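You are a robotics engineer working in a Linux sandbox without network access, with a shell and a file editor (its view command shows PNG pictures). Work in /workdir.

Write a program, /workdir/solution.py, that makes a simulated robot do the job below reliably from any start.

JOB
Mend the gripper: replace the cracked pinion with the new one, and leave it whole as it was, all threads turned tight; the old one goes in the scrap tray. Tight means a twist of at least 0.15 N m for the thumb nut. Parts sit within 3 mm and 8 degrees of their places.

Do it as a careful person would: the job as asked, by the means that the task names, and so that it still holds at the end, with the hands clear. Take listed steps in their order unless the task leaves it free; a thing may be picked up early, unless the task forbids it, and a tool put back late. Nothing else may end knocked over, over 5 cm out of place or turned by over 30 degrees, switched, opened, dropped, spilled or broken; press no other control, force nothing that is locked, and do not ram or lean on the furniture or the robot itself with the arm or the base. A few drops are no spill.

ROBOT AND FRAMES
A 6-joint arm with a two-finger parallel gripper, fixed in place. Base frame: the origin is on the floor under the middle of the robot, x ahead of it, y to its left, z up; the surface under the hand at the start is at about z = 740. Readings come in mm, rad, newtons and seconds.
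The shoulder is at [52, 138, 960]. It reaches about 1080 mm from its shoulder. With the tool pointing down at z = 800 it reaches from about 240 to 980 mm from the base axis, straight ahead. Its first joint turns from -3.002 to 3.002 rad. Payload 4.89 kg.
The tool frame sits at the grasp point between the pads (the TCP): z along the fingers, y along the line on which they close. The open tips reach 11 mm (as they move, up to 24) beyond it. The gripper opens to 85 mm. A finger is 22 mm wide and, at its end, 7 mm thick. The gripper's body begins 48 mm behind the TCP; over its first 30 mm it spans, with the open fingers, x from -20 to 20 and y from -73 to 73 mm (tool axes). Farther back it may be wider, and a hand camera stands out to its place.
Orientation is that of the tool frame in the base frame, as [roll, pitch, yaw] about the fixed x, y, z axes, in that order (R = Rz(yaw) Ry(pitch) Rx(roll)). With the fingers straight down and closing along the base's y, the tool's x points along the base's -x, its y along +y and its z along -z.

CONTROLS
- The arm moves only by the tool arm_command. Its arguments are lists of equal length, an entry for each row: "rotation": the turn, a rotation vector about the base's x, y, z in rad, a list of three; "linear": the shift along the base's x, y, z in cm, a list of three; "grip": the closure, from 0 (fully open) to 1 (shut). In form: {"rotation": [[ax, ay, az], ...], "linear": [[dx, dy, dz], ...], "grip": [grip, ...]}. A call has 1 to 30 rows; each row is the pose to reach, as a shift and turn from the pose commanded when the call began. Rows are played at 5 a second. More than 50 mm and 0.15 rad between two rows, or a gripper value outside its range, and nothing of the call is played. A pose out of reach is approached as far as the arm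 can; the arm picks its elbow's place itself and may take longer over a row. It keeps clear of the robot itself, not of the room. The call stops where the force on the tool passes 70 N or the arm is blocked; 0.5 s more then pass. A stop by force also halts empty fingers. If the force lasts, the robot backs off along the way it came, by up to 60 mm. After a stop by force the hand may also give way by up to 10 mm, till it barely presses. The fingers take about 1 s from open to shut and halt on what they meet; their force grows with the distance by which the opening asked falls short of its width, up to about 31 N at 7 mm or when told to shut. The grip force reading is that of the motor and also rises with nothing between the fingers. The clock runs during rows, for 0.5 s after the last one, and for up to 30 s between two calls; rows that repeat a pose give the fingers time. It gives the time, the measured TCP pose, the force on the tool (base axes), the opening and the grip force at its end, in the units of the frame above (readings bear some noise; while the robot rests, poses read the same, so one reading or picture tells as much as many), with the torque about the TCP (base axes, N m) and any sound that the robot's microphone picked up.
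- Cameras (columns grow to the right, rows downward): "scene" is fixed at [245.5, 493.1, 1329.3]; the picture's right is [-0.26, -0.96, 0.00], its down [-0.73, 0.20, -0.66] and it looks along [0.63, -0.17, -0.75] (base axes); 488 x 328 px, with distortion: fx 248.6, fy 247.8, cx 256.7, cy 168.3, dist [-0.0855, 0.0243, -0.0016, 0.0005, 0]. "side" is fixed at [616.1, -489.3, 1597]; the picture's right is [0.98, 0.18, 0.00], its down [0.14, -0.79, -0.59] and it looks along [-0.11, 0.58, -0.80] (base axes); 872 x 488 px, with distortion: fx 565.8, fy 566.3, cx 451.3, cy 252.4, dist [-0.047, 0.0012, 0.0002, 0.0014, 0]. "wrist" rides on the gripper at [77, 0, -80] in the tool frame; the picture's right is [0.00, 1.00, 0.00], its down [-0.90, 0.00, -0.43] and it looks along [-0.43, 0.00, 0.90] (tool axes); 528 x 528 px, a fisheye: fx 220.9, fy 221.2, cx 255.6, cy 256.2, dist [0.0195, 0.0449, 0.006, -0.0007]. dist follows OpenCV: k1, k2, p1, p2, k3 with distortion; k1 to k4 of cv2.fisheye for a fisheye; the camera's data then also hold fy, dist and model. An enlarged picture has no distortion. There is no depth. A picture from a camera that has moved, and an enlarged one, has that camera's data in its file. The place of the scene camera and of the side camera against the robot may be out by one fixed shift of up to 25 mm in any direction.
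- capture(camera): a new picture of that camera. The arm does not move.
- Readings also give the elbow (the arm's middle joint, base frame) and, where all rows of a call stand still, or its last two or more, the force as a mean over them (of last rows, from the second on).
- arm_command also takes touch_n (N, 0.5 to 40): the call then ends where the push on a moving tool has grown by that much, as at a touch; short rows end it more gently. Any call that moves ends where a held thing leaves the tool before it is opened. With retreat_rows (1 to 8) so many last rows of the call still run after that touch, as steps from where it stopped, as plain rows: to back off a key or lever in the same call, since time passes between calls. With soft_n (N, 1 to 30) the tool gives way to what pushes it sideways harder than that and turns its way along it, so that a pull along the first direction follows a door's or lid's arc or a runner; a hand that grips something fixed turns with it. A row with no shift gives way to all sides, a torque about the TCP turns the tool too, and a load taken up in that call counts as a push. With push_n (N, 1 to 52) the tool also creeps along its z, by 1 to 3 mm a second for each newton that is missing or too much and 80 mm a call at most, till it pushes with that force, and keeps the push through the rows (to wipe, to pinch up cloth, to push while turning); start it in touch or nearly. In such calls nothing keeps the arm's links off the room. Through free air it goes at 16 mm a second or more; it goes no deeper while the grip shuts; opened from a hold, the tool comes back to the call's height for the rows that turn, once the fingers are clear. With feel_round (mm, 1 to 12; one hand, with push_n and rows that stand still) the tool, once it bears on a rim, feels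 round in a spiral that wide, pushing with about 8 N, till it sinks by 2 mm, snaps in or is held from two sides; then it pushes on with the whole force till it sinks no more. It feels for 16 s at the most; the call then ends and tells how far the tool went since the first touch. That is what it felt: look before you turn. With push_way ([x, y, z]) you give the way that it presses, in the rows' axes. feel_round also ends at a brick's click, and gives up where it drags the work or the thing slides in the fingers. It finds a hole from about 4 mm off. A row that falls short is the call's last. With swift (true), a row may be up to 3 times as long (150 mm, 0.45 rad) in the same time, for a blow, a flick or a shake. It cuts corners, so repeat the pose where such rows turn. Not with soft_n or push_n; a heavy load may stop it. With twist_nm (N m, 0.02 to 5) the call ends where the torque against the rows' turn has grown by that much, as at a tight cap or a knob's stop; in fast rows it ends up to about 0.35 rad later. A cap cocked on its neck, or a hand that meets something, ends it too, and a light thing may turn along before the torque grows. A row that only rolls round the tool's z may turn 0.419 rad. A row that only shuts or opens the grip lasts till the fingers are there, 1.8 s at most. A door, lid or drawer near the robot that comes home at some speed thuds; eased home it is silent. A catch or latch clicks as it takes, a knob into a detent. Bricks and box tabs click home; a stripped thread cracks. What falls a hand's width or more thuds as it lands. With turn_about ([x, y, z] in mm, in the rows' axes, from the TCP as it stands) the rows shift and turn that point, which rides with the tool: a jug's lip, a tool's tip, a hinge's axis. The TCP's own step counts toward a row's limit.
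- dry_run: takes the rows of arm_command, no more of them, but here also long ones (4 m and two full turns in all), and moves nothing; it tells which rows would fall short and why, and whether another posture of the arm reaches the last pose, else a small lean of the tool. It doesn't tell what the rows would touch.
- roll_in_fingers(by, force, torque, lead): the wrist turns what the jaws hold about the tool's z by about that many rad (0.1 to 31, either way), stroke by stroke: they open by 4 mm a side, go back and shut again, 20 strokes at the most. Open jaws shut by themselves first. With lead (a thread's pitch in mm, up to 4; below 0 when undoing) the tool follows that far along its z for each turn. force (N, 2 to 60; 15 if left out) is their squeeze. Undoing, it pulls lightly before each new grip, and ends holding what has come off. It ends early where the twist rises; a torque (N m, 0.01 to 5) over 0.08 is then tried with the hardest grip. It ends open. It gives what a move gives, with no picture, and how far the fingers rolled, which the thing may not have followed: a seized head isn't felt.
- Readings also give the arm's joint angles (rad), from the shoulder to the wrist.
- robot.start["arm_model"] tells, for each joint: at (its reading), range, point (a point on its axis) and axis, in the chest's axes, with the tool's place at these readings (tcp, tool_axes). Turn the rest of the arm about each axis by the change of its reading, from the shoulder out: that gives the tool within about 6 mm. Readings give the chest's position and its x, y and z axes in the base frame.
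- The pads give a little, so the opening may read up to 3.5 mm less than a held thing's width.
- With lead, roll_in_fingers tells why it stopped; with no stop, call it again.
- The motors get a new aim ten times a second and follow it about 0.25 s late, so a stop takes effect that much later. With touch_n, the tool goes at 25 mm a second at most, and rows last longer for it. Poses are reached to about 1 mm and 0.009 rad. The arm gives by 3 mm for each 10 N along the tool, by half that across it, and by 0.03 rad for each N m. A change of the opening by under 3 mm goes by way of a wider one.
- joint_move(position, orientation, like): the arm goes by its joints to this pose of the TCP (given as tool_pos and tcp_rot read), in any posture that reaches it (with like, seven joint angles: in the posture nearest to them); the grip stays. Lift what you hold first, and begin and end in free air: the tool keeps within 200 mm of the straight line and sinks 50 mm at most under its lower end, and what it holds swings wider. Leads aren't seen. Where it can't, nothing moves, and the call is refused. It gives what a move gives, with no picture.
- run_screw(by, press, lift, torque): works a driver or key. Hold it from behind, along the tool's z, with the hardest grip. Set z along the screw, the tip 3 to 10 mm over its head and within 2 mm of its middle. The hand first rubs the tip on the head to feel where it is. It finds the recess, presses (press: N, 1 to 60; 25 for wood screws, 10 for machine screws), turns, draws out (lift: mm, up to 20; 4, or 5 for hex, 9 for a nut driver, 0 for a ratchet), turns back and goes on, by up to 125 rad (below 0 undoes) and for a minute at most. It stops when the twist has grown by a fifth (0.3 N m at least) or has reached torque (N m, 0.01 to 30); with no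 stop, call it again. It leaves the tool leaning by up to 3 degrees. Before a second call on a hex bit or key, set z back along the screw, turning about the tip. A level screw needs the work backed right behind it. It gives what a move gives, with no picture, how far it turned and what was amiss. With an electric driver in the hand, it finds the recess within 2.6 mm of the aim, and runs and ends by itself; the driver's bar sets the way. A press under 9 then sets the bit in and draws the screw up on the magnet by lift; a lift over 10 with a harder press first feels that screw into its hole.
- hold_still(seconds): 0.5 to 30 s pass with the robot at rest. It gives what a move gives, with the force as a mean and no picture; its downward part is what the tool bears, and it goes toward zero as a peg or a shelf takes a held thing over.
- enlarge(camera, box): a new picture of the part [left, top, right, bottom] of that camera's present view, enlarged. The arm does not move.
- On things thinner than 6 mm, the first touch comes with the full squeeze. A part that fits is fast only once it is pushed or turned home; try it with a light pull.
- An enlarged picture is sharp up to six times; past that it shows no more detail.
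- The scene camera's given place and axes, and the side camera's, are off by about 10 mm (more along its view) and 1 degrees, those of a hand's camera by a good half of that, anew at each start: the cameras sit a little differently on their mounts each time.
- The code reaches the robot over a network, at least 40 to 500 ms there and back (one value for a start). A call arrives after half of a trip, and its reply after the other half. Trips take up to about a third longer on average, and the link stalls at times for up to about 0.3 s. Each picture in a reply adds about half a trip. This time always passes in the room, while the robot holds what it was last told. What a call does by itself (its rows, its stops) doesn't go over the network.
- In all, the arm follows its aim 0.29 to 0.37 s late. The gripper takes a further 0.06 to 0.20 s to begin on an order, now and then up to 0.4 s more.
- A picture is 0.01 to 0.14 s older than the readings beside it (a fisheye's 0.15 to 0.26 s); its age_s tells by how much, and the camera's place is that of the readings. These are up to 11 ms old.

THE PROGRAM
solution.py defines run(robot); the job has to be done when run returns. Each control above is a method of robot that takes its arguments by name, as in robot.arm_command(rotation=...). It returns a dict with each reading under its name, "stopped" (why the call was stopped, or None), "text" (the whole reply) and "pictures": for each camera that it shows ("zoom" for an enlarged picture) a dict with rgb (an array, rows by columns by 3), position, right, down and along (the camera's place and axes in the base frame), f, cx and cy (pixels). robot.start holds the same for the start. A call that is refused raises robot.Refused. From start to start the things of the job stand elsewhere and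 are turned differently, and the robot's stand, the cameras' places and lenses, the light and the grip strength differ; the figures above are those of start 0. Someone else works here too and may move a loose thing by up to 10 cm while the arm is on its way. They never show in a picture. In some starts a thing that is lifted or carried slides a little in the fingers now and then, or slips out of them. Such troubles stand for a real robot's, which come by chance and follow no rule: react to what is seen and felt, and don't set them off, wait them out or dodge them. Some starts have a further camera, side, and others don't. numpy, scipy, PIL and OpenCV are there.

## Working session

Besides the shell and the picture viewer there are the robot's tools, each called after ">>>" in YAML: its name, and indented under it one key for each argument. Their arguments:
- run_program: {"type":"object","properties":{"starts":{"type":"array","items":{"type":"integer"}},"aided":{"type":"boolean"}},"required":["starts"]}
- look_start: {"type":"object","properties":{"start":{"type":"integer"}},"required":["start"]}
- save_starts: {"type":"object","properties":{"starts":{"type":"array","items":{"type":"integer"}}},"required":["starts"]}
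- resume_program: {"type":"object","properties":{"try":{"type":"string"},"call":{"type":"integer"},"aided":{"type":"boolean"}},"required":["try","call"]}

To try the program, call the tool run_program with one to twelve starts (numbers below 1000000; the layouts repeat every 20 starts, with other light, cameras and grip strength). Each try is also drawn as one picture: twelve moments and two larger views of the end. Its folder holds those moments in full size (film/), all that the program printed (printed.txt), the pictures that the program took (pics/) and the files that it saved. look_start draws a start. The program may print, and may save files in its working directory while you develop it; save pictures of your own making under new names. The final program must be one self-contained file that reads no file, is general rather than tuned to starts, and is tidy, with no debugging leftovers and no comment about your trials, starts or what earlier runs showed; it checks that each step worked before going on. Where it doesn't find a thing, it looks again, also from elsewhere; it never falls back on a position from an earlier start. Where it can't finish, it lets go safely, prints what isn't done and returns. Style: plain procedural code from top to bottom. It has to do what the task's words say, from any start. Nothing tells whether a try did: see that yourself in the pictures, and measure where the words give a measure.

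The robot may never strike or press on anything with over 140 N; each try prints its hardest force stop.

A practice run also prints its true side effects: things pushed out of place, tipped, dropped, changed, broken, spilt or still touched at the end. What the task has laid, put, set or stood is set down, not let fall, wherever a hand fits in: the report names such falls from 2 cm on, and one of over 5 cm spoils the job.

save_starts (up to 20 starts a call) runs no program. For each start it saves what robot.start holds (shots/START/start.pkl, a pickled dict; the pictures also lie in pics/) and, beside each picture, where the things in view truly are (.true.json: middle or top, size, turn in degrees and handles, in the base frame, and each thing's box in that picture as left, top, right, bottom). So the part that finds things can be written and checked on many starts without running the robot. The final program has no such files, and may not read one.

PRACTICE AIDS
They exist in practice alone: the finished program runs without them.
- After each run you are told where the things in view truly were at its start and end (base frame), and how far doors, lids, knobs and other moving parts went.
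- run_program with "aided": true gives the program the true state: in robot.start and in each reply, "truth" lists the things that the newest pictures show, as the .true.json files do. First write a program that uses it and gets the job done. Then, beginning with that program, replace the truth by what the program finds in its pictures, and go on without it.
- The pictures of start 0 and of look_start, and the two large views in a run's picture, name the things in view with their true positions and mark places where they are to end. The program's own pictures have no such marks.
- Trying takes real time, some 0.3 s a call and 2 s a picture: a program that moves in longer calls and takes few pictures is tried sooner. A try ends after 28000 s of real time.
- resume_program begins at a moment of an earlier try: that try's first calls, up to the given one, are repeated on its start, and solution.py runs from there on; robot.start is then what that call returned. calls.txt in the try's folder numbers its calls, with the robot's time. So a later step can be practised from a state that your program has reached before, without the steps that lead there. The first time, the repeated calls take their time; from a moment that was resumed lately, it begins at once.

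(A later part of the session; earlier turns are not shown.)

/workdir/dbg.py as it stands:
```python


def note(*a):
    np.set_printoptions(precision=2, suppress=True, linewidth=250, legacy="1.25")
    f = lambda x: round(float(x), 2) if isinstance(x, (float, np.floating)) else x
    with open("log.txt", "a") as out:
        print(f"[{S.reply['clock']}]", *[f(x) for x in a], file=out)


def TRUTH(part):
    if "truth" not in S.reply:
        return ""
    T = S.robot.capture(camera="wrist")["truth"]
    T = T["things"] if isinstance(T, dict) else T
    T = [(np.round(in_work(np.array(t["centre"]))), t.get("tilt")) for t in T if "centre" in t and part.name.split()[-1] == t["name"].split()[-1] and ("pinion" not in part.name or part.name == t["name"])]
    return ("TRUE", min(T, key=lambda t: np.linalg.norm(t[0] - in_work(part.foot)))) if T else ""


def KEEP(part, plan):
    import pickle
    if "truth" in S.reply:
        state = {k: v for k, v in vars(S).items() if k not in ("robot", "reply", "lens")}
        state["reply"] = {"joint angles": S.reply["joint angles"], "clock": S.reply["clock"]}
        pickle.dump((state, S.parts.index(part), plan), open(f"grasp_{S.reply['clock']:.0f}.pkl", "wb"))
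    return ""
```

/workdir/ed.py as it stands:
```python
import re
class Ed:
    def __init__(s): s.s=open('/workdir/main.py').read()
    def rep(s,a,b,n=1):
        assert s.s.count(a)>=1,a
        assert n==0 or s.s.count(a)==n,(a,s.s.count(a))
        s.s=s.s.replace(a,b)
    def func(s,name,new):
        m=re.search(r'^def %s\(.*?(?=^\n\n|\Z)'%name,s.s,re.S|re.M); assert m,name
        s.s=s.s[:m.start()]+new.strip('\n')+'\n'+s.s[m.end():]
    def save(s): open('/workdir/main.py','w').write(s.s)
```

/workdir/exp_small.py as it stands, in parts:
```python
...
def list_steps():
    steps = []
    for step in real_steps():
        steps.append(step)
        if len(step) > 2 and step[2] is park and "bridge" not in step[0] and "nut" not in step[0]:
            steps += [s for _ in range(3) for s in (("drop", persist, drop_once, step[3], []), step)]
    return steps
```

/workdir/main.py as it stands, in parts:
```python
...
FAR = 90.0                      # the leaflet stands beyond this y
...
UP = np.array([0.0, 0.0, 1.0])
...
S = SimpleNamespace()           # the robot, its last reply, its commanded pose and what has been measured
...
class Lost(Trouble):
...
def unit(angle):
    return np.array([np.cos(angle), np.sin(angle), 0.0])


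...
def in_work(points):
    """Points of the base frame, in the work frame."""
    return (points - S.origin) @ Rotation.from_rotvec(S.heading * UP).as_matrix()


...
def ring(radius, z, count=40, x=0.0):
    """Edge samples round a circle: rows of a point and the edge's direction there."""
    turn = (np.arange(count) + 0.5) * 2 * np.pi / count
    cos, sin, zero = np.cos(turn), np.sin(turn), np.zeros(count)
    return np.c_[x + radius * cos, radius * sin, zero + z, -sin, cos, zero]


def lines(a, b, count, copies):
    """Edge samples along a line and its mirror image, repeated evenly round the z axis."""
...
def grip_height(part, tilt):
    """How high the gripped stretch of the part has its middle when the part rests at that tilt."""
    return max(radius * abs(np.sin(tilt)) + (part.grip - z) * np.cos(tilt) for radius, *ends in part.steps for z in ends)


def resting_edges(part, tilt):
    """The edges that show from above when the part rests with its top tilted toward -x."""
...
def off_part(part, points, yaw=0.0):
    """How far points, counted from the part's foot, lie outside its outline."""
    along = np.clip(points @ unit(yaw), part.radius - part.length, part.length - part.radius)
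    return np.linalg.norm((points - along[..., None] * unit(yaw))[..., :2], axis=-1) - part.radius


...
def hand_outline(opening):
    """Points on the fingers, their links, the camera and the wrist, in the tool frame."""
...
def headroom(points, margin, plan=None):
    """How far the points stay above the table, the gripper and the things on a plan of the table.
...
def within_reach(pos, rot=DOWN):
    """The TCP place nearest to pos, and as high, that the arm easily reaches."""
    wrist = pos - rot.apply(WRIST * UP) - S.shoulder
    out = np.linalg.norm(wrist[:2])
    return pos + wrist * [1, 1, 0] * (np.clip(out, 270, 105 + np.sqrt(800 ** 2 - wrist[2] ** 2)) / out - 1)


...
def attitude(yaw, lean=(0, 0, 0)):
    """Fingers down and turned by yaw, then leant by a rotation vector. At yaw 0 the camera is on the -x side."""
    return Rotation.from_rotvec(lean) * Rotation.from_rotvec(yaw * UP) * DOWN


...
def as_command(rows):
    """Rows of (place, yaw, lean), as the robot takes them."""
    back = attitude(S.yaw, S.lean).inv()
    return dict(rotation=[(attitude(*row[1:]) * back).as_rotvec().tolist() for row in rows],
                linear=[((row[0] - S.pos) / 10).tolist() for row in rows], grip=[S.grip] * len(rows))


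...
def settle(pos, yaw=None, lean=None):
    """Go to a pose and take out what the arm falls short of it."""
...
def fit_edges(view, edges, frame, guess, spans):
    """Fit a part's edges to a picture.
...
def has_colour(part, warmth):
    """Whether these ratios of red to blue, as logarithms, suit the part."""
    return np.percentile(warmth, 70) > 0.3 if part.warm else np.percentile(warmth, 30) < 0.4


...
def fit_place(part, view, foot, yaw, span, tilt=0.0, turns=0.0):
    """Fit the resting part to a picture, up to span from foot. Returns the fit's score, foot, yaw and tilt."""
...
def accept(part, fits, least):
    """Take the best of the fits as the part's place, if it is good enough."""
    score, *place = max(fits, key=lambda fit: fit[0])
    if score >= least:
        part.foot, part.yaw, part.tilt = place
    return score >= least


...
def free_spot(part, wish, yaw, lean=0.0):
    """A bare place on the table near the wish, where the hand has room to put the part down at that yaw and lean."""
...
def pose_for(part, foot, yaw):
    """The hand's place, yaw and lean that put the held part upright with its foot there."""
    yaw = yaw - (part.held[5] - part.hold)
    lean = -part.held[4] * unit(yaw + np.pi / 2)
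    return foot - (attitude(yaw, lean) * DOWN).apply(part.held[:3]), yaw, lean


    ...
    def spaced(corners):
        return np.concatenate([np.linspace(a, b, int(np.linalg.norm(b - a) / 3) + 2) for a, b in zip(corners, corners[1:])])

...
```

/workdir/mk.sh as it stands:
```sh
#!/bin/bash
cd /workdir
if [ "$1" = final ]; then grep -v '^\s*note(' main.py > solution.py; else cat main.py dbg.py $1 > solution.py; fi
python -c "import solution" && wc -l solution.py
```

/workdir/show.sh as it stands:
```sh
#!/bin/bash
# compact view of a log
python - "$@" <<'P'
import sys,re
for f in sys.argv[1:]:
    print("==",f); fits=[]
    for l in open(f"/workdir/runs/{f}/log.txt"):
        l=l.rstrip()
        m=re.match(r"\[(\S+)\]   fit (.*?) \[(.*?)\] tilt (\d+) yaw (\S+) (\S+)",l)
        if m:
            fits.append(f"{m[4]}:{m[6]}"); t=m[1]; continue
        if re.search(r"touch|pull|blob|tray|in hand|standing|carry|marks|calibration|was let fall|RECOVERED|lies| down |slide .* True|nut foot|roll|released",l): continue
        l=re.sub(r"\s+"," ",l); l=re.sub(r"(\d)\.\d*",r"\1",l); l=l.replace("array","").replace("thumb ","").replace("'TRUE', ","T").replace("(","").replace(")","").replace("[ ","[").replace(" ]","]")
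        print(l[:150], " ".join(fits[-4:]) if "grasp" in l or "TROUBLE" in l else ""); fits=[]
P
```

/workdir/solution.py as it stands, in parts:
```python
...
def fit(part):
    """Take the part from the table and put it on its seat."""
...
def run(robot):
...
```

```bash
cd /workdir; cat > edit6.py <<'E'
from ed import Ed
import re
e=Ed()
a=e.s.index("NUT = dict("); b=e.s.index("def new_part")
e.s=e.s[:a]+'''NUT = dict(width=26, radius=13, length=13, height=15.3, bore=3.37, grip=10.6, tip=3.0, post=102,
           approach=np.pi / 2, hold=0, period=0, steps=[(7, 0, 6), (13, 6, 15.3)], rests=np.radians([0, 40, 90, 180]),
           edges=np.r_[ring(3.37, 15.3), ring(12.4, 15.3, 60), ring(13, 14.7)])
BRIDGE = dict(width=36, radius=18, length=66, height=20, grip=3, tip=1.2, post=102,
              approach=np.pi / 2, hold=0, period=np.pi, steps=[(18, 0, 6), (16, 6, 20)], rests=[0],
              edges=np.r_[ring(3.5, 6, 24, 52), ring(3.5, 6, 24, -52), ring(16, 19.4, 24),
                          lines((22, 18, 6), (50, 18, 6), 10, 2), lines((66, 1, 6), (66, 4, 6), 4, 2)])
BEARING = dict(width=22, radius=11, length=11, height=9, bore=4.55, grip=4.5, tip=1.5, post=92,
               approach=np.pi / 4, hold=0, period=0, steps=[(11, 0, 9)], rests=np.radians([0, 40, 90]),
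               edges=np.r_[ring(4.55, 9, 24), ring(6.4, 9), ring(8.8, 9, 60), ring(11, 8.3)])
BUSH = dict(width=17, radius=8.5, length=8.5, height=12, bore=4.6, grip=6, tip=2.0, post=92,
            approach=np.pi / 4, hold=0, period=0, steps=[(8.5, 0, 12)], rests=np.radians([0, 90]),
            edges=np.r_[ring(4.6, 12), ring(7.8, 12), ring(8.5, 11.3)])
PINION = dict(width=22, radius=21, length=21, height=24, grip=17, tip=13.0, post=92,
              approach=np.pi / 4, hold=np.pi / 4, period=np.pi / 2, steps=[(21, 0, 10), (11, 10, 24)], rests=[0],
              edges=np.r_[lines((4.6, 0.4, 24), (4.6, 4, 24), 8, 4), ring(11, 23.4), ring(11, 10, 24), ring(14, 10, 24),
                          lines((15, 2.35, 10), (17.5, 2.05, 10), 2, 12),
                          lines((18.5, 1.8, 10), (20.4, 1.1, 10), 2, 12)])


'''+e.s[b:]
a=e.s.index("# width: between"); b=e.s.index("NUT = dict(")
e.s=e.s[:a]+'''# width           between the fingers
# radius, length  the part's half extents; bore: the radius of its hole
# grip, tip       the heights over the foot of what the pads bear on, and of the finger tips
# post            the height of the shaft or stud that it goes over
# approach, hold  the hand's yaw at the seat, in the work frame, and the part's yaw in the hand
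# period          the turn after which it looks the same, 0 if it is round
# steps           its cylinders as radius, bottom and top
# rests           the tilts at which it may lie after a fall
# edges           what shows of it from above
'''+e.s[b:]
e.rep('''    return max(radius * abs(np.sin(tilt)) + (part.grip - z) * np.cos(tilt) for radius, *ends in part.steps for z in ends)''',
'''    return max(radius * abs(np.sin(tilt)) + (part.grip - z) * np.cos(tilt)
               for radius, *ends in part.steps for z in ends)''')
e.rep('''    edges = np.concatenate([ring(part.bore, 0, 24), ring(part.bore, part.height, 24)] + [
        np.r_[ring(radius, low), ring(radius, high), lines((0, radius, low + 1), (0, radius, high - 1), int(high - low), 1)]
        for radius, low, high in part.steps])
''','''    edges = np.r_[ring(part.bore, 0, 24), ring(part.bore, part.height, 24)]
    for radius, low, high in part.steps:
        flanks = lines((0, radius, low + 1), (0, radius, high - 1), int(high - low), 1)
        edges = np.r_[edges, ring(radius, low), ring(radius, high), flanks]
''')
e.rep('''    return np.c_[turn.apply(edges[~hidden, :3] - part.grip * UP) + grip_height(part, tilt) * UP, turn.apply(edges[~hidden, 3:])]''',
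'''    points = turn.apply(edges[~hidden, :3] - part.grip * UP) + grip_height(part, tilt) * UP
    return np.c_[points, turn.apply(edges[~hidden, 3:])]''')
e.rep('''        ground = np.maximum(ground, np.minimum(12 + 2 * inside, np.where(in_work(points)[:, 1] > FAR, 270, 26)) * (inside > 0))''',
'''        tallest = np.where(in_work(points)[:, 1] > FAR, 270, 26)
        ground = np.maximum(ground, np.minimum(12 + 2 * inside, tallest) * (inside > 0))''')
e.rep('''    rows = [(row[:3], row[3], row[4:]) for row in np.linspace(start, end, 8)[1:]] + [(above, yaw, lean), (pos, yaw, lean)]
    return "would fall short" not in S.robot.dry_run(**as_command(rows))
''','''    rows = [(row[:3], row[3], row[4:]) for row in np.linspace(start, end, 8)[1:]]
    rows += [(above, yaw, lean), (pos, yaw, lean)]
    return "would fall short" not in S.robot.dry_run(**as_command(rows))["text"]
''')
e.rep('''    density = cv2.GaussianBlur((seen & (blue > 1.5 * green + 5) & (blue > 2.2 * red + 5)).astype(np.float32), (0, 0), 22)''',
'''    mask = seen & (blue > 1.5 * green + 5) & (blue > 2.2 * red + 5)
    density = cv2.GaussianBlur(mask.astype(np.float32), (0, 0), 22)''')
e.rep('''    middle = part.foot + (part.foot[2] + part.height / 2 - S.origin[2]) * (part.foot - plan.eye) / (plan.eye - part.foot)[2]
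''','''    sight = (part.foot - plan.eye) / (plan.eye - part.foot)[2]
    middle = part.foot + (part.foot[2] + part.height / 2 - S.origin[2]) * sight
''')
e.rep('''        if 0.3 < size < 3.5 and has_colour(part, plan.warmth[cells]) and np.linalg.norm(within_reach(middle) - middle) < 100:
''','''        near = np.linalg.norm(within_reach(middle) - middle) < 100
        if near and 0.3 < size < 3.5 and has_colour(part, plan.warmth[cells]):
''')
e.rep('''    pose, score = fit_edges(view, resting_edges(part, tilt), (foot, turned), [0, 0, 0, 0, 0, part.hold], [span, span, 0, 0, 0, turns])
''','''    guess, spans = [0, 0, 0, 0, 0, part.hold], [span, span, 0, 0, 0, turns]
    pose, score = fit_edges(view, resting_edges(part, tilt), (foot, turned), guess, spans)
''')
e.rep('''        score -= max(fit_edges(view, ring(part.steps[0][0], part.height), (foot, turned), pose, [0.1, 0, 0, 0, 0, 0])[1] - 0.2, 0)
''','''        collar = ring(part.steps[0][0], part.height)
        score -= max(fit_edges(view, collar, (foot, turned), pose, [0.1, 0, 0, 0, 0, 0])[1] - 0.2, 0)
''')
e.rep('''    return accept(part, [fit_place(part, view, place, S.heading, 7, tilt, np.pi if np.sin(tilt) > 0.01 else part.period / 2)
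                         for tilt in part.rests], 0.36)''','''    fits = [fit_place(part, view, place, S.heading, 7, tilt, np.pi if np.sin(tilt) > 0.01 else part.period / 2)
            for tilt in part.rests]
    return accept(part, fits, 0.36)''')
e.rep('''            if np.allclose(within_reach(spot + tcp + 150 * UP, rot), spot + tcp + 150 * UP) and headroom(spot + hand, 8, plan) > 0:
''','''            above = spot + tcp + 150 * UP
            if np.allclose(within_reach(above, rot), above) and headroom(spot + hand, 8, plan) > 0:
''')
e.rep('''    for outline in cv2.findContours(cv2.morphologyEx(mask, cv2.MORPH_CLOSE, np.ones((5, 5))), cv2.RETR_EXTERNAL, cv2.CHAIN_APPROX_SIMPLE)[0]:
''','''    mask = cv2.morphologyEx(mask, cv2.MORPH_CLOSE, np.ones((5, 5)))
    for outline in cv2.findContours(mask, cv2.RETR_EXTERNAL, cv2.CHAIN_APPROX_SIMPLE)[0]:
''')
e.rep('''        return np.concatenate([np.linspace(a, b, int(np.linalg.norm(b - a) / 3) + 2) for a, b in zip(corners, corners[1:])])''',
'''        legs = zip(corners, corners[1:])
        return np.concatenate([np.linspace(a, b, int(np.linalg.norm(b - a) / 3) + 2) for a, b in legs])''')
e.rep('''    return min((spaced([start, *via, end]) for count in range(3) for via in itertools.permutations(corners, count)), key=cost)''',
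'''    tracks = (spaced([start, *via, end]) for count in range(3) for via in itertools.permutations(corners, count))
    return min(tracks, key=cost)''')
e.rep('''    underside = Rotation.from_euler("XYZ", part.held[3:]).apply(underside[off_part(part, underside) < 2]) + part.held[:3]
''','''    underside = underside[off_part(part, underside) < 2]
    underside = Rotation.from_euler("XYZ", part.held[3:]).apply(underside) + part.held[:3]
''')
e.rep('''    steps = np.diff(path, axis=0)
    clock = np.r_[0, np.cumsum(np.maximum(np.linalg.norm(steps[:, :3], axis=1) / 13, np.linalg.norm(steps[:, 3:], axis=1) / 0.12))]
''','''    shifts, spins = (np.linalg.norm(np.diff(half, axis=0), axis=1) for half in (path[:, :3], path[:, 3:]))
    clock = np.r_[0, np.cumsum(np.maximum(shifts / 13, spins / 0.12))]
''')
e.rep('''    return spots[np.argmin(np.linalg.norm(grid, axis=1) + 5 * np.maximum(np.linalg.norm(spots[:, :2], axis=1) - 940, 0))]''',
'''    stretch = np.maximum(np.linalg.norm(spots[:, :2], axis=1) - EASY_REACH, 0)
    return spots[np.argmin(np.linalg.norm(grid, axis=1) + 5 * stretch)]''')
e.rep("(reach - 940) / 260","(reach - EASY_REACH) / 260")
e.rep('''THREAD_LEAD, THREAD_LENGTH = 1.0, 6.0
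''','''EASY_REACH = 940.0              # farther from the base than this, the hand has to lean to put a thing down
THREAD_LEAD, THREAD_LENGTH = 1.0, 6.0
''')
e.rep('''    inside = (np.abs((places - middle) @ unit(heading)) < 62) & (np.abs((places - middle) @ unit(heading + np.pi / 2)) < 52)
    brown = inside & (red > green)''','''    along, across = (np.abs((places - middle) @ unit(heading + turn)) for turn in (0, np.pi / 2))
    brown = (along < 62) & (across < 52) & (red > green)''')
e.rep('''        settle(*pose_for(part, start + dx * unit(yaw) + dy * unit(yaw + np.pi / 2), yaw + turn * (part.period == np.pi / 2)))
''','''        aim = start + dx * unit(yaw) + dy * unit(yaw + np.pi / 2)
        settle(*pose_for(part, aim, yaw + turn * (part.period == np.pi / 2)))
''')
e.rep('''        cost = 4 * left + 2 * abs(lean) + 0.7 * abs(aside) + 0.3 * bool(lean) + 2 / margin + 0.05 * abs(yaw - S.heading - part.approach)
''','''        cost = (4 * left + 2 * abs(lean) + 0.3 * bool(lean) + 0.7 * abs(aside) + 2 / margin
                + 0.05 * abs(yaw - S.heading - part.approach))
''')
e.rep('''            grasps.append(SimpleNamespace(cost=cost, yaw=yaw, lean=lean, last=last, opening=part.width + gap, margin=margin,
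                                          aside=aside * (part.length - part.radius + 7.5)))''',
'''            grasps.append(SimpleNamespace(cost=cost, yaw=yaw, lean=lean, last=last, opening=part.width + gap,
                                          margin=margin, aside=aside * (part.length - part.radius + 7.5)))''')
e.rep('''    hand = grasp.pos + 3 * UP + attitude(grasp.yaw, grasp.lean * unit(grasp.yaw + np.pi / 2)).apply(hand_outline(grasp.opening))
''','''    rot = attitude(grasp.yaw, grasp.lean * unit(grasp.yaw + np.pi / 2))
    hand = grasp.pos + 3 * UP + rot.apply(hand_outline(grasp.opening))
''')
e.rep('''    spot = free_spot(part, (-230, -70), yaw, grasp.last) if shift is None else np.r_[(part.foot + shift)[:2], S.origin[2]]
''','''    if shift is None:
        spot = free_spot(part, (-230, -70), yaw, grasp.last)
    else:
        spot = np.r_[(part.foot + shift)[:2], S.origin[2]]
''')
e.rep('''        if len(crowd) == 1 and grasp.margin >= 4 and not (part.tilt or grasp.lean or grasp.aside or part.foot[2] > S.origin[2] + 2):
''','''        upright_on_table = not part.tilt and in_work(part.foot)[2] < 2
        if upright_on_table and len(crowd) == 1 and grasp.margin >= 4 and not (grasp.lean or grasp.aside):
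''')
e.rep('''TOO_FAR = "out of reach"
''','''TOO_FAR = "out of reach"        # how a reply tells of a row that fell short
''')
e.save()
E
cp main.py main_pre6.py; python edit6.py && ./mk.sh final; awk 'length>120 {print FNR": "$0}' solution.py; python - <<'E'
import ast,builtins,sys
src=open('/workdir/solution.py').read(); t=ast.parse(src)
top={n.name for n in t.body if isinstance(n,(ast.FunctionDef,ast.ClassDef))}
for n in t.body:
    if isinstance(n,ast.Assign):
        for x in ast.walk(n.targets[0]):
            if isinstance(x,ast.Name): top.add(x.id)
    if isinstance(n,(ast.Import,ast.ImportFrom)):
        for a in n.names: top.add(a.asname or a.name)
loads=[x.id for x in ast.walk(t) if isinstance(x,ast.Name) and isinstance(x.ctx,ast.Load)]
print("unused top:",[n for n in top if n not in loads])
for f in t.body:
    if isinstance(f,ast.FunctionDef):
        st={x.id for x in ast.walk(f) if isinstance(x,ast.Name) and isinstance(x.ctx,ast.Store)}|{a.arg for x in ast.walk(f) if isinstance(x,ast.arguments) for a in x.args+x.kwonlyargs+[y for y in (x.vararg,x.kwarg) if y]}|{x.name for x in ast.walk(f) if isinstance(x,(ast.FunctionDef,ast.ExceptHandler)) and x is not f and x.name}
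        ld={x.id for x in ast.walk(f) if isinstance(x,ast.Name) and isinstance(x.ctx,ast.Load)}
        if st-ld-{'_'}: print(f.name,"unused",st-ld-{'_'})
        u=ld-st-top-set(dir(builtins))
        if u: print(f.name,"undefined",u)
        if st&top: print(f.name,"shadows",st&top)
E
```

```text
1251 solution.py
unused top: []
fit_edges shadows {'fit'}
calibrate shadows {'fit'}
accept shadows {'fit'}
carry shadows {'run'}
```

```bash
cd /workdir; python - <<'E'
from ed import Ed
e=Ed()
e.rep("def fit(part):","def install(part):")
e.rep("persist, fit, part)","persist, install, part)",2)
e.rep('''    run = np.r_[0, np.cumsum(np.linalg.norm(np.diff(track, axis=0), axis=1))]
    heights = (np.array(heights) - 3 * np.abs(run - run[:, None])).max(1)''','''    along = np.r_[0, np.cumsum(np.linalg.norm(np.diff(track, axis=0), axis=1))]
    heights = (np.array(heights) - 3 * np.abs(along - along[:, None])).max(1)''')
e.rep('''    places = (0, -105), (-178, 62), (170, -5), (-115, 75), (62, -108)
''','''    wishes = (0, -105), (-178, 62), (170, -5), (-115, 75), (62, -108)
''')
e.rep("zip(nuts + stack, places)","zip(nuts + stack, wishes)")
e.save()
E
./mk.sh final; awk 'length>120 {print FNR": "$0}' solution.py; grep -n -E "note|TRUTH|KEEP|pickle|open\(|start[0-9]|trial|debug" solution.py; sed -n 1,40p solution.py; sed -n '/^def settle/,/^def feel_down/p' solution.py; sed -n '/^def list_steps/,$p' solution.py
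```

```text
1251 solution.py
"""Replace the cracked pinion of a rack-and-pinion gripper.

Lengths are in mm and angles in rad. The "work frame" has its origin on the table under the
pinion's shaft, x along the racks and y along the bearing bridge, away from the robot.
A part's "foot" is the middle of its underside.
"""
import itertools
from types import SimpleNamespace

import cv2
import numpy as np
from scipy.ndimage import map_coordinates
from scipy.optimize import least_squares, minimize
from scipy.spatial.transform import Rotation

TABLE_GUESS = 740.0
TIP = 24.0                      # how far the nearly shut finger tips reach beyond the TCP
WRIST = 242.0                   # how far the wrist's middle lies behind the TCP
TRAVEL, OVER = 165.0, 320.0     # the TCP's heights over the table that clear the gripper, and the leaflet
LOW = 36.0                      # the height at which a carried part clears loose things and the tray's rim
FAR = 90.0                      # the leaflet stands beyond this y
EASY_REACH = 940.0              # farther from the base than this, the hand has to lean to put a thing down
THREAD_LEAD, THREAD_LENGTH = 1.0, 6.0
TOO_FAR = "out of reach"        # how a reply tells of a row that fell short
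DOWN = Rotation.from_matrix(np.diag([-1.0, 1.0, -1.0]))
UP = np.array([0.0, 0.0, 1.0])

# The red marks in the work frame: two on the housing, then the two on the jaws.
MARKS = np.array([[-63.0, -34.35, 55.0], [63.0, 34.35, 55.0], [-63.0, -26.2, 55.0], [63.0, 26.2, 55.0]])

# What stays of the gripper, as boxes in the work frame: x, y, half length, half width, top.
BOXES = [(0, 0, 59, 59, 8), (0, 0, 94.5, 37.5, 55), (0, 0, 10, 62, 55), (0, 0, 5, 5, 92),
         (0, -52, 7, 7, 82), (0, 52, 7, 7, 82), (0, -52, 3, 3, 102), (0, 52, 3, 3, 102),
         (-62, 0, 13, 13, 108), (62, 0, 13, 13, 108)]

S = SimpleNamespace()           # the robot, its last reply, its commanded pose and what has been measured


class Trouble(Exception):
    """A step has failed."""
def settle(pos, yaw=None, lean=None):
    """Go to a pose and take out what the arm falls short of it."""
    yaw, lean = S.yaw if yaw is None else yaw, S.lean if lean is None else lean
    go(pos, yaw, lean)
    for _ in range(3):
        at, rot = tool_pose()
        if np.abs(at - pos).max() < 0.45 and (rot * attitude(yaw, lean).inv()).magnitude() < 0.007:
            return
        adopt_pose()
        S.pos, S.yaw, S.lean = 0.8 * S.pos + 0.2 * pos, 0.8 * S.yaw + 0.2 * yaw, 0.8 * S.lean + 0.2 * np.array(lean)
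        go(pos, yaw, lean)


def travel(point, height=TRAVEL, yaw=None, width=None):
    """Bring the TCP so high over the point, or as near as the arm reaches; at the far side, over the leaflet."""
    yaw = S.yaw if yaw is None else yaw
    goal = np.r_[point[:2], S.origin[2] + height]
    level = max(S.pos[2], goal[2])
    if max(in_work(S.pos)[1], in_work(goal)[1]) > FAR and np.linalg.norm((goal - S.pos)[:2]) > 20:
        level = max(level, S.origin[2] + OVER)
    if level > S.pos[2] + 3:
        go(within_reach(np.r_[S.pos[:2], level]), or_near=True)
    if level > goal[2] + 3:
        go(within_reach(np.r_[goal[:2], level]), yaw, (0, 0, 0), or_near=True)
    go(within_reach(goal), yaw, (0, 0, 0), width=width, rest=2, or_near=True)


def feel_down(depth, force=4.0):
def list_steps():
    """The job's steps in their order: what each is called, its function and that function's arguments."""
    nuts = [new_part("near thumb nut", NUT, -52, 88, True), new_part("far thumb nut", NUT, 52, 88, True)]
    stack = [new_part("bearing bridge", BRIDGE, 0, 82, False), new_part("bearing", BEARING, 0, 81, False),
             new_part("spacer bush", BUSH, 0, 69, True)]
    old, new = new_part("cracked pinion", PINION, 0, 45, True), new_part("new pinion", PINION, 0, 45, False)
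    new.foot, new.seated = work(-220, 0, 0), False
    wishes = (0, -105), (-178, 62), (170, -5), (-115, 75), (62, -108)
    return [("find the new pinion", persist, search, new),
            *[(f"take off the {part.name}", persist, park, part, wish) for part, wish in zip(nuts + stack, wishes)],
            ("put the cracked pinion in the scrap tray", persist, scrap, old),
            ("set the jaws to their marks", set_jaws),
            *[(f"fit the {part.name}", persist, install, part) for part in [new] + stack[::-1]],
            *[(f"screw the {part.name} on tight", persist, install, part) for part in nuts],
            ("check the work", inspect, old, nuts)]


def run(robot):
    begin(robot)
    steps = [("any of the job",)]
    try:
        find_gripper()
        calibrate()
        steps = list_steps()
        while steps:
            _, function, *arguments = steps[0]
            function(*arguments)
            steps.pop(0)
        print("Done: the new pinion is in, both nuts are tight and the cracked pinion lies in the tray.")
    except (Trouble, robot.Refused) as trouble:
        print(f"Stopped, as {trouble}. Not done: {'; '.join(step[0] for step in steps)}.")
    try:
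        free_hand()
        go(within_reach(np.r_[S.pos[:2], S.origin[2] + OVER]), width=85)
    except (Trouble, robot.Refused) as trouble:
        print(f"The hand could not be taken clear, as {trouble}.")
```

```bash
cd /workdir; python - <<'E'
from ed import Ed
e=Ed()
e.rep('("any of the job",)','("the whole job",)')
e.save()
s=open('exp_small.py').read()
s=s.replace('''"bridge" not in step[0] and "nut" not in step[0]:''','''"bridge" not in step[0] and "near" not in step[0]:''').replace("for _ in range(3) for s","for _ in range(3 if 'bearing' in step[0] else 1) for s")
open('exp_small.py','w').write(s)
E
cp main.py main_030.py; ./mk.sh exp_small.py
```

```text
1362 solution.py
```

>>> run_program:
  starts: [12,13,14,15,16,17,18,19]
  aided: true

```text
start 12: the program ran to its end; ended at 596 s after 335 calls; force stops 0; side effects: none; picture: runs/030_start12/film.png
truly, at the start (base frame, mm): gripper jaw middle [552.0, 226.0, 815.0], turned -45.0 degrees; gripper jaw middle [594.0, 212.0, 815.0], turned 135.0 degrees; new pinion middle [405.0, 274.0, 752.0], turned 146.0 degrees; bearing bridge middle [573.0, 219.0, 832.0], turned -45.0 degrees; thumb nut middle [536.0, 182.0, 835.0], turned -45.0 degrees; thumb nut middle [610.0, 256.0, 835.0], turned -45.0 degrees; cracked pinion middle [573.0, 219.0, 797.0], turned -45.0 degrees; scrap top [820.0, -28.0, 744.0], turned -48.0 degrees
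truly, at the end (base frame, mm): gripper jaw middle [552.0, 226.0, 815.0], turned -45.0 degrees; gripper jaw middle [594.0, 212.0, 815.0], turned 135.0 degrees; new pinion middle [405.0, 274.0, 752.0], turned 146.0 degrees; spacer bush middle [573.0, 219.0, 815.0], turned -45.0 degrees; bearing bridge middle [688.0, 97.0, 750.0], turned -45.0 degrees; thumb nut middle [500.0, 142.0, 747.0], turned -141.0 degrees; thumb nut middle [488.0, 376.0, 747.0], turned -106.0 degrees; cracked pinion middle [573.0, 219.0, 797.0], turned -45.0 degrees; scrap top [820.0, -28.0, 744.0], turned -48.0 degrees; scrap tray middle [820.0, -28.0, 755.0], turned -48.0 degrees; leaflet middle [882.0, 383.0, 873.0], turned -32.0 degrees
Trying again, as the far thumb nut was let fall.
Trying again, as the far thumb nut slipped out of the fingers.
Trying again, as the bearing was let fall.
Stopped, as the bearing was not found. Not done: drop; take off the bearing; drop; take off the bearing; drop; take off the bearing; take off the spacer bush; drop; take off the spacer bush; put the cracked pinion in the scrap tray; set the jaws to their marks; fit the new pinion; fit the spacer bush; fit the bearing; fit the bearing bridge; screw the near thumb nut on tight; screw the far thumb nut on tight; check the work.

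start 13: the program ran to its end; ended at 1641 s after 855 calls; force stops 0; side effects: none; picture: runs/030_start13/film.png
truly, at the start (base frame, mm): gripper jaw middle [552.0, 227.0, 815.0], turned -45.0 degrees; gripper jaw middle [594.0, 212.0, 815.0], turned 135.0 degrees; new pinion middle [477.0, 334.0, 752.0], turned -176.0 degrees; bearing bridge middle [573.0, 219.0, 832.0], turned -45.0 degrees; thumb nut middle [536.0, 182.0, 835.0], turned -45.0 degrees; thumb nut middle [610.0, 256.0, 835.0], turned -45.0 degrees; cracked pinion middle [573.0, 219.0, 797.0], turned -45.0 degrees; scrap top [820.0, -28.0, 744.0], turned -48.0 degrees
truly, at the end (base frame, mm): gripper jaw middle [552.0, 227.0, 815.0], turned -45.0 degrees; gripper jaw middle [594.0, 212.0, 815.0], turned 135.0 degrees; new pinion middle [572.0, 219.0, 797.0], turned -135.0 degrees; bearing bridge middle [572.0, 219.0, 832.0], turned -45.0 degrees; thumb nut middle [536.0, 182.0, 835.0], turned -157.0 degrees; thumb nut middle [610.0, 256.0, 835.0], turned -102.0 degrees; cracked pinion middle [821.0, -30.0, 756.0], turned 0.0 degrees; scrap top [820.0, -28.0, 744.0], turned -48.0 degrees; scrap tray middle [820.0, -28.0, 755.0], turned -48.0 degrees
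Trying again, as the far thumb nut was let fall.
Trying again, as the bearing bridge slipped out of the fingers.
Trying again, as the bearing was let fall.
Trying again, as the bearing was let fall.
Trying again, as the bearing was let fall.
Trying again, as the spacer bush was let fall.
Done: the new pinion is in, both nuts are tight and the cracked pinion lies in the tray.

start 14: the program ran to its end; ended at 356 s after 212 calls; force stops 0; side effects: none; picture: runs/030_start14/film.png
truly, at the start (base frame, mm): gripper jaw middle [481.0, 156.0, 815.0], turned -45.0 degrees; gripper jaw middle [523.0, 141.0, 815.0], turned 135.0 degrees; new pinion middle [308.0, 147.0, 752.0], turned -93.0 degrees; bearing bridge middle [502.0, 148.0, 832.0], turned -45.0 degrees; thumb nut middle [465.0, 112.0, 835.0], turned -45.0 degrees; thumb nut middle [539.0, 185.0, 835.0], turned -45.0 degrees; cracked pinion middle [502.0, 148.0, 797.0], turned -45.0 degrees; scrap top [750.0, -99.0, 744.0], turned -48.0 degrees
truly, at the end (base frame, mm): gripper jaw middle [481.0, 156.0, 815.0], turned -45.0 degrees; gripper jaw middle [523.0, 141.0, 815.0], turned 135.0 degrees; new pinion middle [308.0, 147.0, 752.0], turned -93.0 degrees; bearing bridge middle [502.0, 148.0, 832.0], turned -45.0 degrees; thumb nut middle [426.0, 72.0, 747.0], turned -140.0 degrees; thumb nut middle [482.0, 240.0, 747.0], turned 20.0 degrees; cracked pinion middle [502.0, 148.0, 797.0], turned -45.0 degrees; scrap top [750.0, -99.0, 744.0], turned -48.0 degrees; leaflet middle [715.0, 341.0, 873.0], turned -30.0 degrees
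Trying again, as the far thumb nut was let fall.
Stopped, as the hand cannot get at the far thumb nut. Not done: drop; take off the far thumb nut; take off the bearing bridge; take off the bearing; drop; take off the bearing; drop; take off the bearing; drop; take off the bearing; take off the spacer bush; drop; take off the spacer bush; put the cracked pinion in the scrap tray; set the jaws to their marks; fit the new pinion; fit the spacer bush; fit the bearing; fit the bearing bridge; screw the near thumb nut on tight; screw the far thumb nut on tight; check the work.

start 15: the program ran to its end; ended at 1409 s after 823 calls; force stops 0; side effects: none; picture: runs/030_start15/film.png
truly, at the start (base frame, mm): gripper jaw middle [623.0, 227.0, 815.0], turned -45.0 degrees; gripper jaw middle [664.0, 212.0, 815.0], turned 135.0 degrees; new pinion middle [541.0, 382.0, 752.0], turned -56.0 degrees; bearing bridge middle [643.0, 219.0, 832.0], turned -45.0 degrees; thumb nut middle [607.0, 182.0, 835.0], turned -45.0 degrees; thumb nut middle [680.0, 256.0, 835.0], turned -45.0 degrees; cracked pinion middle [643.0, 219.0, 797.0], turned -45.0 degrees; scrap top [891.0, -28.0, 744.0], turned -48.0 degrees
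truly, at the end (base frame, mm): gripper jaw middle [623.0, 227.0, 815.0], turned -45.0 degrees; gripper jaw middle [664.0, 212.0, 815.0], turned 135.0 degrees; new pinion middle [644.0, 219.0, 797.0], turned -45.0 degrees; bearing bridge middle [643.0, 219.0, 832.0], turned -45.0 degrees; thumb nut middle [607.0, 182.0, 835.0], turned -159.0 degrees; thumb nut middle [680.0, 256.0, 835.0], turned -159.0 degrees; cracked pinion middle [892.0, -29.0, 756.0], turned 0.0 degrees; scrap top [891.0, -28.0, 744.0], turned -48.0 degrees; scrap tray middle [891.0, -28.0, 755.0], turned -48.0 degrees
Trying again, as the far thumb nut was let fall.
Trying again, as the bearing was let fall.
Trying again, as the bearing was let fall.
Trying again, as the bearing is not between the fingers.
Trying again, as the bearing was let fall.
Trying again, as the spacer bush was let fall.
Done: the new pinion is in, both nuts are tight and the cracked pinion lies in the tray.

start 16: the program ran to its end; ended at 1749 s after 992 calls; force stops 0; side effects: none; picture: runs/030_start16/film.png
truly, at the start (base frame, mm): gripper jaw middle [587.0, 120.0, 815.0], turned -45.0 degrees; gripper jaw middle [629.0, 106.0, 815.0], turned 135.0 degrees; new pinion middle [636.0, 286.0, 752.0], turned 67.0 degrees; bearing bridge middle [608.0, 113.0, 832.0], turned -45.0 degrees; thumb nut middle [571.0, 76.0, 835.0], turned -45.0 degrees; thumb nut middle [645.0, 150.0, 835.0], turned -45.0 degrees; cracked pinion middle [608.0, 113.0, 797.0], turned -45.0 degrees; scrap top [856.0, -135.0, 744.0], turned -48.0 degrees; leaflet middle [923.0, 241.0, 873.0], turned -53.0 degrees
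truly, at the end (base frame, mm): gripper jaw middle [587.0, 120.0, 815.0], turned -45.0 degrees; gripper jaw middle [629.0, 106.0, 815.0], turned 135.0 degrees; new pinion middle [608.0, 113.0, 797.0], turned 46.0 degrees; bearing bridge middle [609.0, 113.0, 832.0], turned -45.0 degrees; thumb nut middle [571.0, 76.0, 835.0], turned -100.0 degrees; thumb nut middle [645.0, 150.0, 835.0], turned -145.0 degrees; cracked pinion middle [856.0, -134.0, 756.0], turned 6.0 degrees; scrap top [856.0, -135.0, 744.0], turned -48.0 degrees; scrap tray middle [856.0, -135.0, 755.0], turned -48.0 degrees; leaflet middle [923.0, 241.0, 873.0], turned -53.0 degrees
Trying again, as the near thumb nut slipped out of the fingers.
Trying again, as the far thumb nut was let fall.
Trying again, as the bearing was let fall.
Trying again, as the bearing was let fall.
Trying again, as the bearing is not between the fingers.
Trying again, as the bearing was let fall.
Trying again, as the spacer bush was let fall.
Done: the new pinion is in, both nuts are tight and the cracked pinion lies in the tray.

start 17: the program ran to its end; ended at 816 s after 491 calls; force stops 0; side effects: none; picture: runs/030_start17/film.png
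truly, at the start (base frame, mm): gripper jaw middle [587.0, 262.0, 815.0], turned -45.0 degrees; gripper jaw middle [629.0, 247.0, 815.0], turned 135.0 degrees; new pinion middle [545.0, 105.0, 752.0], turned -82.0 degrees; bearing bridge middle [608.0, 254.0, 832.0], turned -45.0 degrees; thumb nut middle [571.0, 218.0, 835.0], turned -45.0 degrees; thumb nut middle [645.0, 291.0, 835.0], turned -45.0 degrees; cracked pinion middle [608.0, 254.0, 797.0], turned -45.0 degrees; scrap top [856.0, 7.0, 744.0], turned -48.0 degrees
truly, at the end (base frame, mm): gripper jaw middle [587.0, 262.0, 815.0], turned -45.0 degrees; gripper jaw middle [629.0, 247.0, 815.0], turned 135.0 degrees; new pinion middle [545.0, 105.0, 752.0], turned -82.0 degrees; spacer bush middle [588.0, 201.0, 754.0], turned -33.0 degrees; shaft bearing middle [500.0, 240.0, 744.0], turned 139.0 degrees; bearing bridge middle [723.0, 128.0, 750.0], turned -45.0 degrees; thumb nut middle [532.0, 179.0, 747.0], turned -141.0 degrees; thumb nut middle [639.0, 347.0, 747.0], turned -140.0 degrees; cracked pinion middle [608.0, 254.0, 797.0], turned -45.0 degrees; scrap top [856.0, 7.0, 744.0], turned -48.0 degrees; leaflet middle [748.0, 536.0, 873.0], turned -65.0 degrees
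Trying again, as the far thumb nut was let fall.
Trying again, as the bearing is not between the fingers.
Trying again, as the bearing was let fall.
Trying again, as the bearing was let fall.
Trying again, as the bearing was let fall.
Trying again, as the spacer bush was let fall.
Trying again, as the spacer bush is not between the fingers.
Stopped, as the hand cannot get at the spacer bush. Not done: drop; take off the spacer bush; put the cracked pinion in the scrap tray; set the jaws to their marks; fit the new pinion; fit the spacer bush; fit the bearing; fit the bearing bridge; screw the near thumb nut on tight; screw the far thumb nut on tight; check the work.

start 18: the program ran to its end; ended at 1177 s after 781 calls; force stops 0; side effects: none; picture: runs/030_start18/film.png
truly, at the start (base frame, mm): gripper jaw middle [623.0, 297.0, 815.0], turned -45.0 degrees; gripper jaw middle [664.0, 282.0, 815.0], turned 135.0 degrees; new pinion middle [556.0, 401.0, 752.0], turned 85.0 degrees; bearing bridge middle [644.0, 290.0, 832.0], turned -45.0 degrees; thumb nut middle [607.0, 253.0, 835.0], turned -45.0 degrees; thumb nut middle [680.0, 327.0, 835.0], turned -45.0 degrees; cracked pinion middle [644.0, 290.0, 797.0], turned -45.0 degrees; scrap top [891.0, 42.0, 744.0], turned -48.0 degrees
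truly, at the end (base frame, mm): gripper jaw middle [623.0, 297.0, 815.0], turned -45.0 degrees; gripper jaw middle [664.0, 282.0, 815.0], turned 135.0 degrees; new pinion middle [644.0, 290.0, 797.0], turned 136.0 degrees; bearing bridge middle [644.0, 290.0, 832.0], turned -45.0 degrees; thumb nut middle [607.0, 253.0, 835.0], turned -161.0 degrees; thumb nut middle [680.0, 327.0, 835.0], turned 112.0 degrees; cracked pinion middle [891.0, 43.0, 756.0], turned 6.0 degrees; scrap top [891.0, 42.0, 744.0], turned -48.0 degrees; scrap tray middle [891.0, 42.0, 755.0], turned -48.0 degrees
Trying again, as the far thumb nut was let fall.
Trying again, as the bearing was let fall.
Trying again, as the bearing is not between the fingers.
Trying again, as the bearing was let fall.
Trying again, as the bearing was let fall.
Trying again, as the spacer bush was let fall.
Done: the new pinion is in, both nuts are tight and the cracked pinion lies in the tray.

start 19: the program ran to its end; ended at 540 s after 327 calls; force stops 1, the hardest at 70 N; side effects: none; picture: runs/030_start19/film.png
truly, at the start (base frame, mm): gripper jaw middle [517.0, 262.0, 815.0], turned -45.0 degrees; gripper jaw middle [558.0, 247.0, 815.0], turned 135.0 degrees; new pinion middle [407.0, 345.0, 752.0], turned -39.0 degrees; bearing bridge middle [537.0, 254.0, 832.0], turned -45.0 degrees; thumb nut middle [501.0, 218.0, 835.0], turned -45.0 degrees; thumb nut middle [574.0, 291.0, 835.0], turned -45.0 degrees; cracked pinion middle [537.0, 254.0, 797.0], turned -45.0 degrees; scrap top [785.0, 7.0, 744.0], turned -48.0 degrees; leaflet middle [823.0, 345.0, 873.0], turned -34.0 degrees; scrap tray middle [785.0, 7.0, 755.0], turned -48.0 degrees
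truly, at the end (base frame, mm): gripper jaw middle [517.0, 262.0, 815.0], turned -45.0 degrees; gripper jaw middle [558.0, 247.0, 815.0], turned 135.0 degrees; new pinion middle [407.0, 345.0, 752.0], turned -39.0 degrees; bearing bridge middle [537.0, 254.0, 832.0], turned -45.0 degrees; thumb nut middle [461.0, 179.0, 747.0], turned -141.0 degrees; thumb nut middle [504.0, 362.0, 747.0], turned -87.0 degrees; cracked pinion middle [537.0, 254.0, 797.0], turned -45.0 degrees; scrap top [785.0, 7.0, 744.0], turned -48.0 degrees; leaflet middle [823.0, 345.0, 873.0], turned -34.0 degrees
Trying again, as the far thumb nut is not between the fingers.
Trying again, as the far thumb nut slipped out of the fingers.
Trying again, as the far thumb nut is not in the fingers' middle.
Trying again, as the far thumb nut is not in the fingers' middle.
Trying again, as the far thumb nut is not in the fingers' middle.
Stopped, as the far thumb nut is not in the fingers' middle. Not done: drop; take off the far thumb nut; take off the bearing bridge; take off the bearing; drop; take off the bearing; drop; take off the bearing; drop; take off the bearing; take off the spacer bush; drop; take off the spacer bush; put the cracked pinion in the scrap tray; set the jaws to their marks; fit the new pinion; fit the spacer bush; fit the bearing; fit the bearing bridge; screw the near thumb nut on tight; screw the far thumb nut on tight; check the work.
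```

```bash
cd /workdir; awk -F'[][]' '$2>170' runs/030_start19/log.txt | grep -v -E "blob" | cut -c1-190 | head -70
```

```text
[171.8] in hand near thumb nut [ 0.14  0.3  -0.1 ] 0.0 0.79 | [ 0.26  0.29 -0.17] [-0.2  0. ] 0.79
[176.2] touch [  -0.12 -107.79   26.92] [0.1, -0.6, 1.5]
[177.4] touch [  -0.12 -107.79   26.92] [-0.2, 0.1, 0.2]
[177.4] down near thumb nut [  -0.46 -107.65   -0.18]
[202.9] standing far thumb nut [-0.2   0.18  0.  ] 0.0 0.78 bias [ 0.8   0.   -1.04] foot [-0.26 51.97 88.  ]
[287.5] pull 5.37 [ -0.18  51.8  120.22] [0.83, -0.05, -10.81]
[300.5] pull 6.0 [ -0.18  51.94 124.52] [-0.18, -0.09, -0.38]
[302.0] carry far thumb nut 22 [[0, 52, 111], [-25, 74, 108], [-50, 84, 36], [-82, 78, 36], [-114, 71, 36], [-146, 65, 36], [-178, 59, 36]]
[307.4] in hand far thumb nut [-0.32  0.25  0.73] 0.0 0.79 | [0.04 0.27 0.48] [-0.58  0.  ] 0.79
[311.3] touch [-178.03   58.93   26.32] [1.5, 0.1, 0.0]
[312.6] touch [-178.03   58.79   26.32] [1.0, 0.2, 0.3]
[312.6] down far thumb nut [-178.3    58.39    0.05]
[318.4]   fit far thumb nut [-177.85   58.96    0.  ] tilt 0 yaw 90 0.68 [1.48 1.5 ]
[318.4]   fit far thumb nut [-177.73   58.84    0.  ] tilt 180 yaw 90 0.27 [1.48 1.51]
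[329.8] missed 0.2
[331.4] TROUBLE the far thumb nut is not between the fingers [-177.85   58.96   27.  ]
[341.8]   fit far thumb nut [-87.54  41.89   0.  ] tilt 0 yaw 0 0.48 [1.5  1.57]
[341.8]   fit far thumb nut [-87.66  45.12   0.  ] tilt 40 yaw 94 0.34 [1.53 1.57]
[341.8]   fit far thumb nut [-87.83  43.31   0.  ] tilt 90 yaw 115 0.22 [1.53 1.57]
[341.8]   fit far thumb nut [-87.66  41.81   0.  ] tilt 180 yaw 0 0.32 [1.49 1.57]
[350.2] grasp far thumb nut [-87.54  41.89   0.  ] 0.0 (array([120.,  11.,  11.]), 0.0, 4) ('TRUE', (array([-88.,  42.,   7.]), 0)) 
[374.1] carry far thumb nut 30 [[-88, 42, 64], [-116, 75, 36], [-151, 86, 36], [-176, 58, 36], [-193, 16, 36], [-209, -25, 36], [-227, -70, 36]]
[376.2] stop stopped in row 6: the force on the tool passed its limit at 70 N (the readings are from after the stop); the commanded pose is now the measured one [-99.18  48.46  65.32] 5.7 []
[376.2] TROUBLE the far thumb nut slipped out of the fingers [-99.18  48.46  65.32]
[381.2] stop stopped in row 4: the held thing left the tool; the commanded pose is now the measured one [-97.62  48.32 114.72] 0.0 []
[391.4]   fit far thumb nut [-100.04   51.91   -0.  ] tilt 0 yaw 0 0.63 [1.54 1.57]
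[391.4]   fit far thumb nut [-97.85  52.71  -0.  ] tilt 40 yaw 21 0.37 [1.54 1.58]
[391.4]   fit far thumb nut [-98.91  52.01  -0.  ] tilt 90 yaw -13 0.22 [1.54 1.58]
[391.4]   fit far thumb nut [-100.14   52.05   -0.  ] tilt 180 yaw 0 0.34 [1.54 1.57]
[400.1] grasp far thumb nut [-100.04   51.91   -0.  ] 0.0 (array([120.,   0.,   0.]), 0.0, 10) ('TRUE', (array([-100.,   52.,    7.]), 0)) 
[405.4]   fit far thumb nut [-100.09   52.01   -0.  ] tilt 0 yaw 120 0.64 [1.39 1.5 ]
[405.4]   fit far thumb nut [-100.02   52.01   -0.  ] tilt 180 yaw 120 0.25 [1.37 1.5 ]
[420.9] TROUBLE the far thumb nut is not in the fingers' middle [-100.09   52.01   27.  ]
[431.7]   fit far thumb nut [-99.6  52.3  -0. ] tilt 0 yaw 0 0.63 [1.54 1.57]
[431.7]   fit far thumb nut [-97.33  53.03  -0.  ] tilt 40 yaw 16 0.36 [1.54 1.58]
[431.7]   fit far thumb nut [-98.33  52.12  -0.  ] tilt 90 yaw -14 0.22 [1.54 1.58]
[431.7]   fit far thumb nut [-99.65  52.51  -0.  ] tilt 180 yaw 0 0.33 [1.53 1.57]
[440.5] grasp far thumb nut [-99.6  52.3  -0. ] 0.0 (array([120.,   0.,   0.]), 0.0, 10) ('TRUE', (array([-100.,   52.,    7.]), 0)) 
[445.6]   fit far thumb nut [-99.97  52.29  -0.  ] tilt 0 yaw 120 0.6 [1.35 1.49]
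[445.6]   fit far thumb nut [-100.01   52.42   -0.  ] tilt 180 yaw 120 0.27 [1.43 1.49]
[459.7] TROUBLE the far thumb nut is not in the fingers' middle [-99.97  52.29  27.  ]
[470.6]   fit far thumb nut [-99.79  52.03  -0.  ] tilt 0 yaw 0 0.63 [1.51 1.54]
[470.6]   fit far thumb nut [-97.46  52.71  -0.  ] tilt 40 yaw 16 0.37 [1.51 1.55]
[470.6]   fit far thumb nut [-98.47  51.94  -0.  ] tilt 90 yaw -14 0.23 [1.51 1.54]
[470.6]   fit far thumb nut [-99.85  52.17  -0.  ] tilt 180 yaw 0 0.33 [1.51 1.54]
[479.1] grasp far thumb nut [-99.79  52.03  -0.  ] 0.0 (array([120.,   0.,   0.]), 0.0, 10) ('TRUE', (array([-100.,   52.,    7.]), 0)) 
[484.1]   fit far thumb nut [-99.84  51.92  -0.  ] tilt 0 yaw 120 0.61 [1.44 1.51]
[484.1]   fit far thumb nut [-99.83  52.03  -0.  ] tilt 180 yaw 120 0.28 [1.46 1.51]
[499.6] TROUBLE the far thumb nut is not in the fingers' middle [-99.84  51.92  27.  ]
[510.2]   fit far thumb nut [-99.79  52.33  -0.  ] tilt 0 yaw 0 0.63 [1.52 1.56]
[510.2]   fit far thumb nut [-97.53  52.97  -0.  ] tilt 40 yaw 15 0.36 [1.53 1.56]
[510.2]   fit far thumb nut [-98.5   52.12  -0.  ] tilt 90 yaw -14 0.23 [1.53 1.56]
[510.2]   fit far thumb nut [-100.04   52.22   -0.  ] tilt 180 yaw 0 0.34 [1.52 1.56]
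[518.9] grasp far thumb nut [-99.79  52.33  -0.  ] 0.0 (array([120.,   0.,   0.]), 0.0, 10) ('TRUE', (array([-100.,   52.,    7.]), 0)) 
[523.9]   fit far thumb nut [-99.65  51.99  -0.  ] tilt 0 yaw 120 0.6 [1.38 1.49]
[523.9]   fit far thumb nut [-99.64  52.09  -0.  ] tilt 180 yaw 120 0.28 [1.41 1.49]
[534.9] TROUBLE the far thumb nut is not in the fingers' middle [-99.65  51.99  27.  ]
```

```bash
cd /workdir; for s in 12 14 17; do ./show.sh 030_start$s | tail -6; grep -E "lies" runs/030_start$s/log.txt | tail -1; done
```

```text
[373] grasp far nut [-173 74 0] 90 [-28, -33 , 57], 0, 10 T[-171, 74, 13], 90 0:0.11 40:0.22 90:0.49 180:0.2
[402] stop stopped in row 14: the held thing left the tool; the commanded pose is now the measured one [-188 43 66] 0 [] 
[402] TROUBLE the far nut slipped out of the fingers [-188 43 66] 
[426] grasp far nut [-170 50 0] 0 [90, 0, 0], 0, 10 T[-171, 51, 7], 0 0:0.62 40:0.36 90:0.22 180:0.34
[523] INJECT bearing [-29 63 105] 
[590] TROUBLE the bearing was not found [295 140 320] 0:0.31 0:0.32 0:0.34
[523.0]   lies ('TRUE', (array([-42.,  45.,  19.]), 90))
== 030_start14
[50] grasp new pinion [-136 -138 -0] 0 [86, 0 , 0], 0, 10 T[-136, -138, 12], 0 0:0.68
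[309] INJECT far nut [-34 83 84] 
[336] grasp far nut [-79 50 0] 180 None T[-79, 51, 7], 180 0:0.29 40:0.39 90:0.24 180:0.51
[336] TROUBLE the hand cannot get at the far nut [-79 150 320] 
[309.2]   lies ('TRUE', (array([-79.,  51.,   7.]), 180))
[727] INJECT spacer bush [26 -59 100] 
[752] grasp spacer bush [25 -57 8] 0 [120, -33, -33], -7, 2 T[25, -58, 14], 0 0:0.22 0:0.5 0:0.8
[782] missed 0 
[783] TROUBLE the spacer bush is not between the fingers [36 -75 34] 
[798] grasp spacer bush [22 -51 8] 0 None T[24, -52, 14], 0 0:0.22 0:0.51 0:0.8
[798] TROUBLE the hand cannot get at the spacer bush [22 48 320] 
[727.4]   lies ('TRUE', (array([ 25., -58.,  14.]), 0))
```

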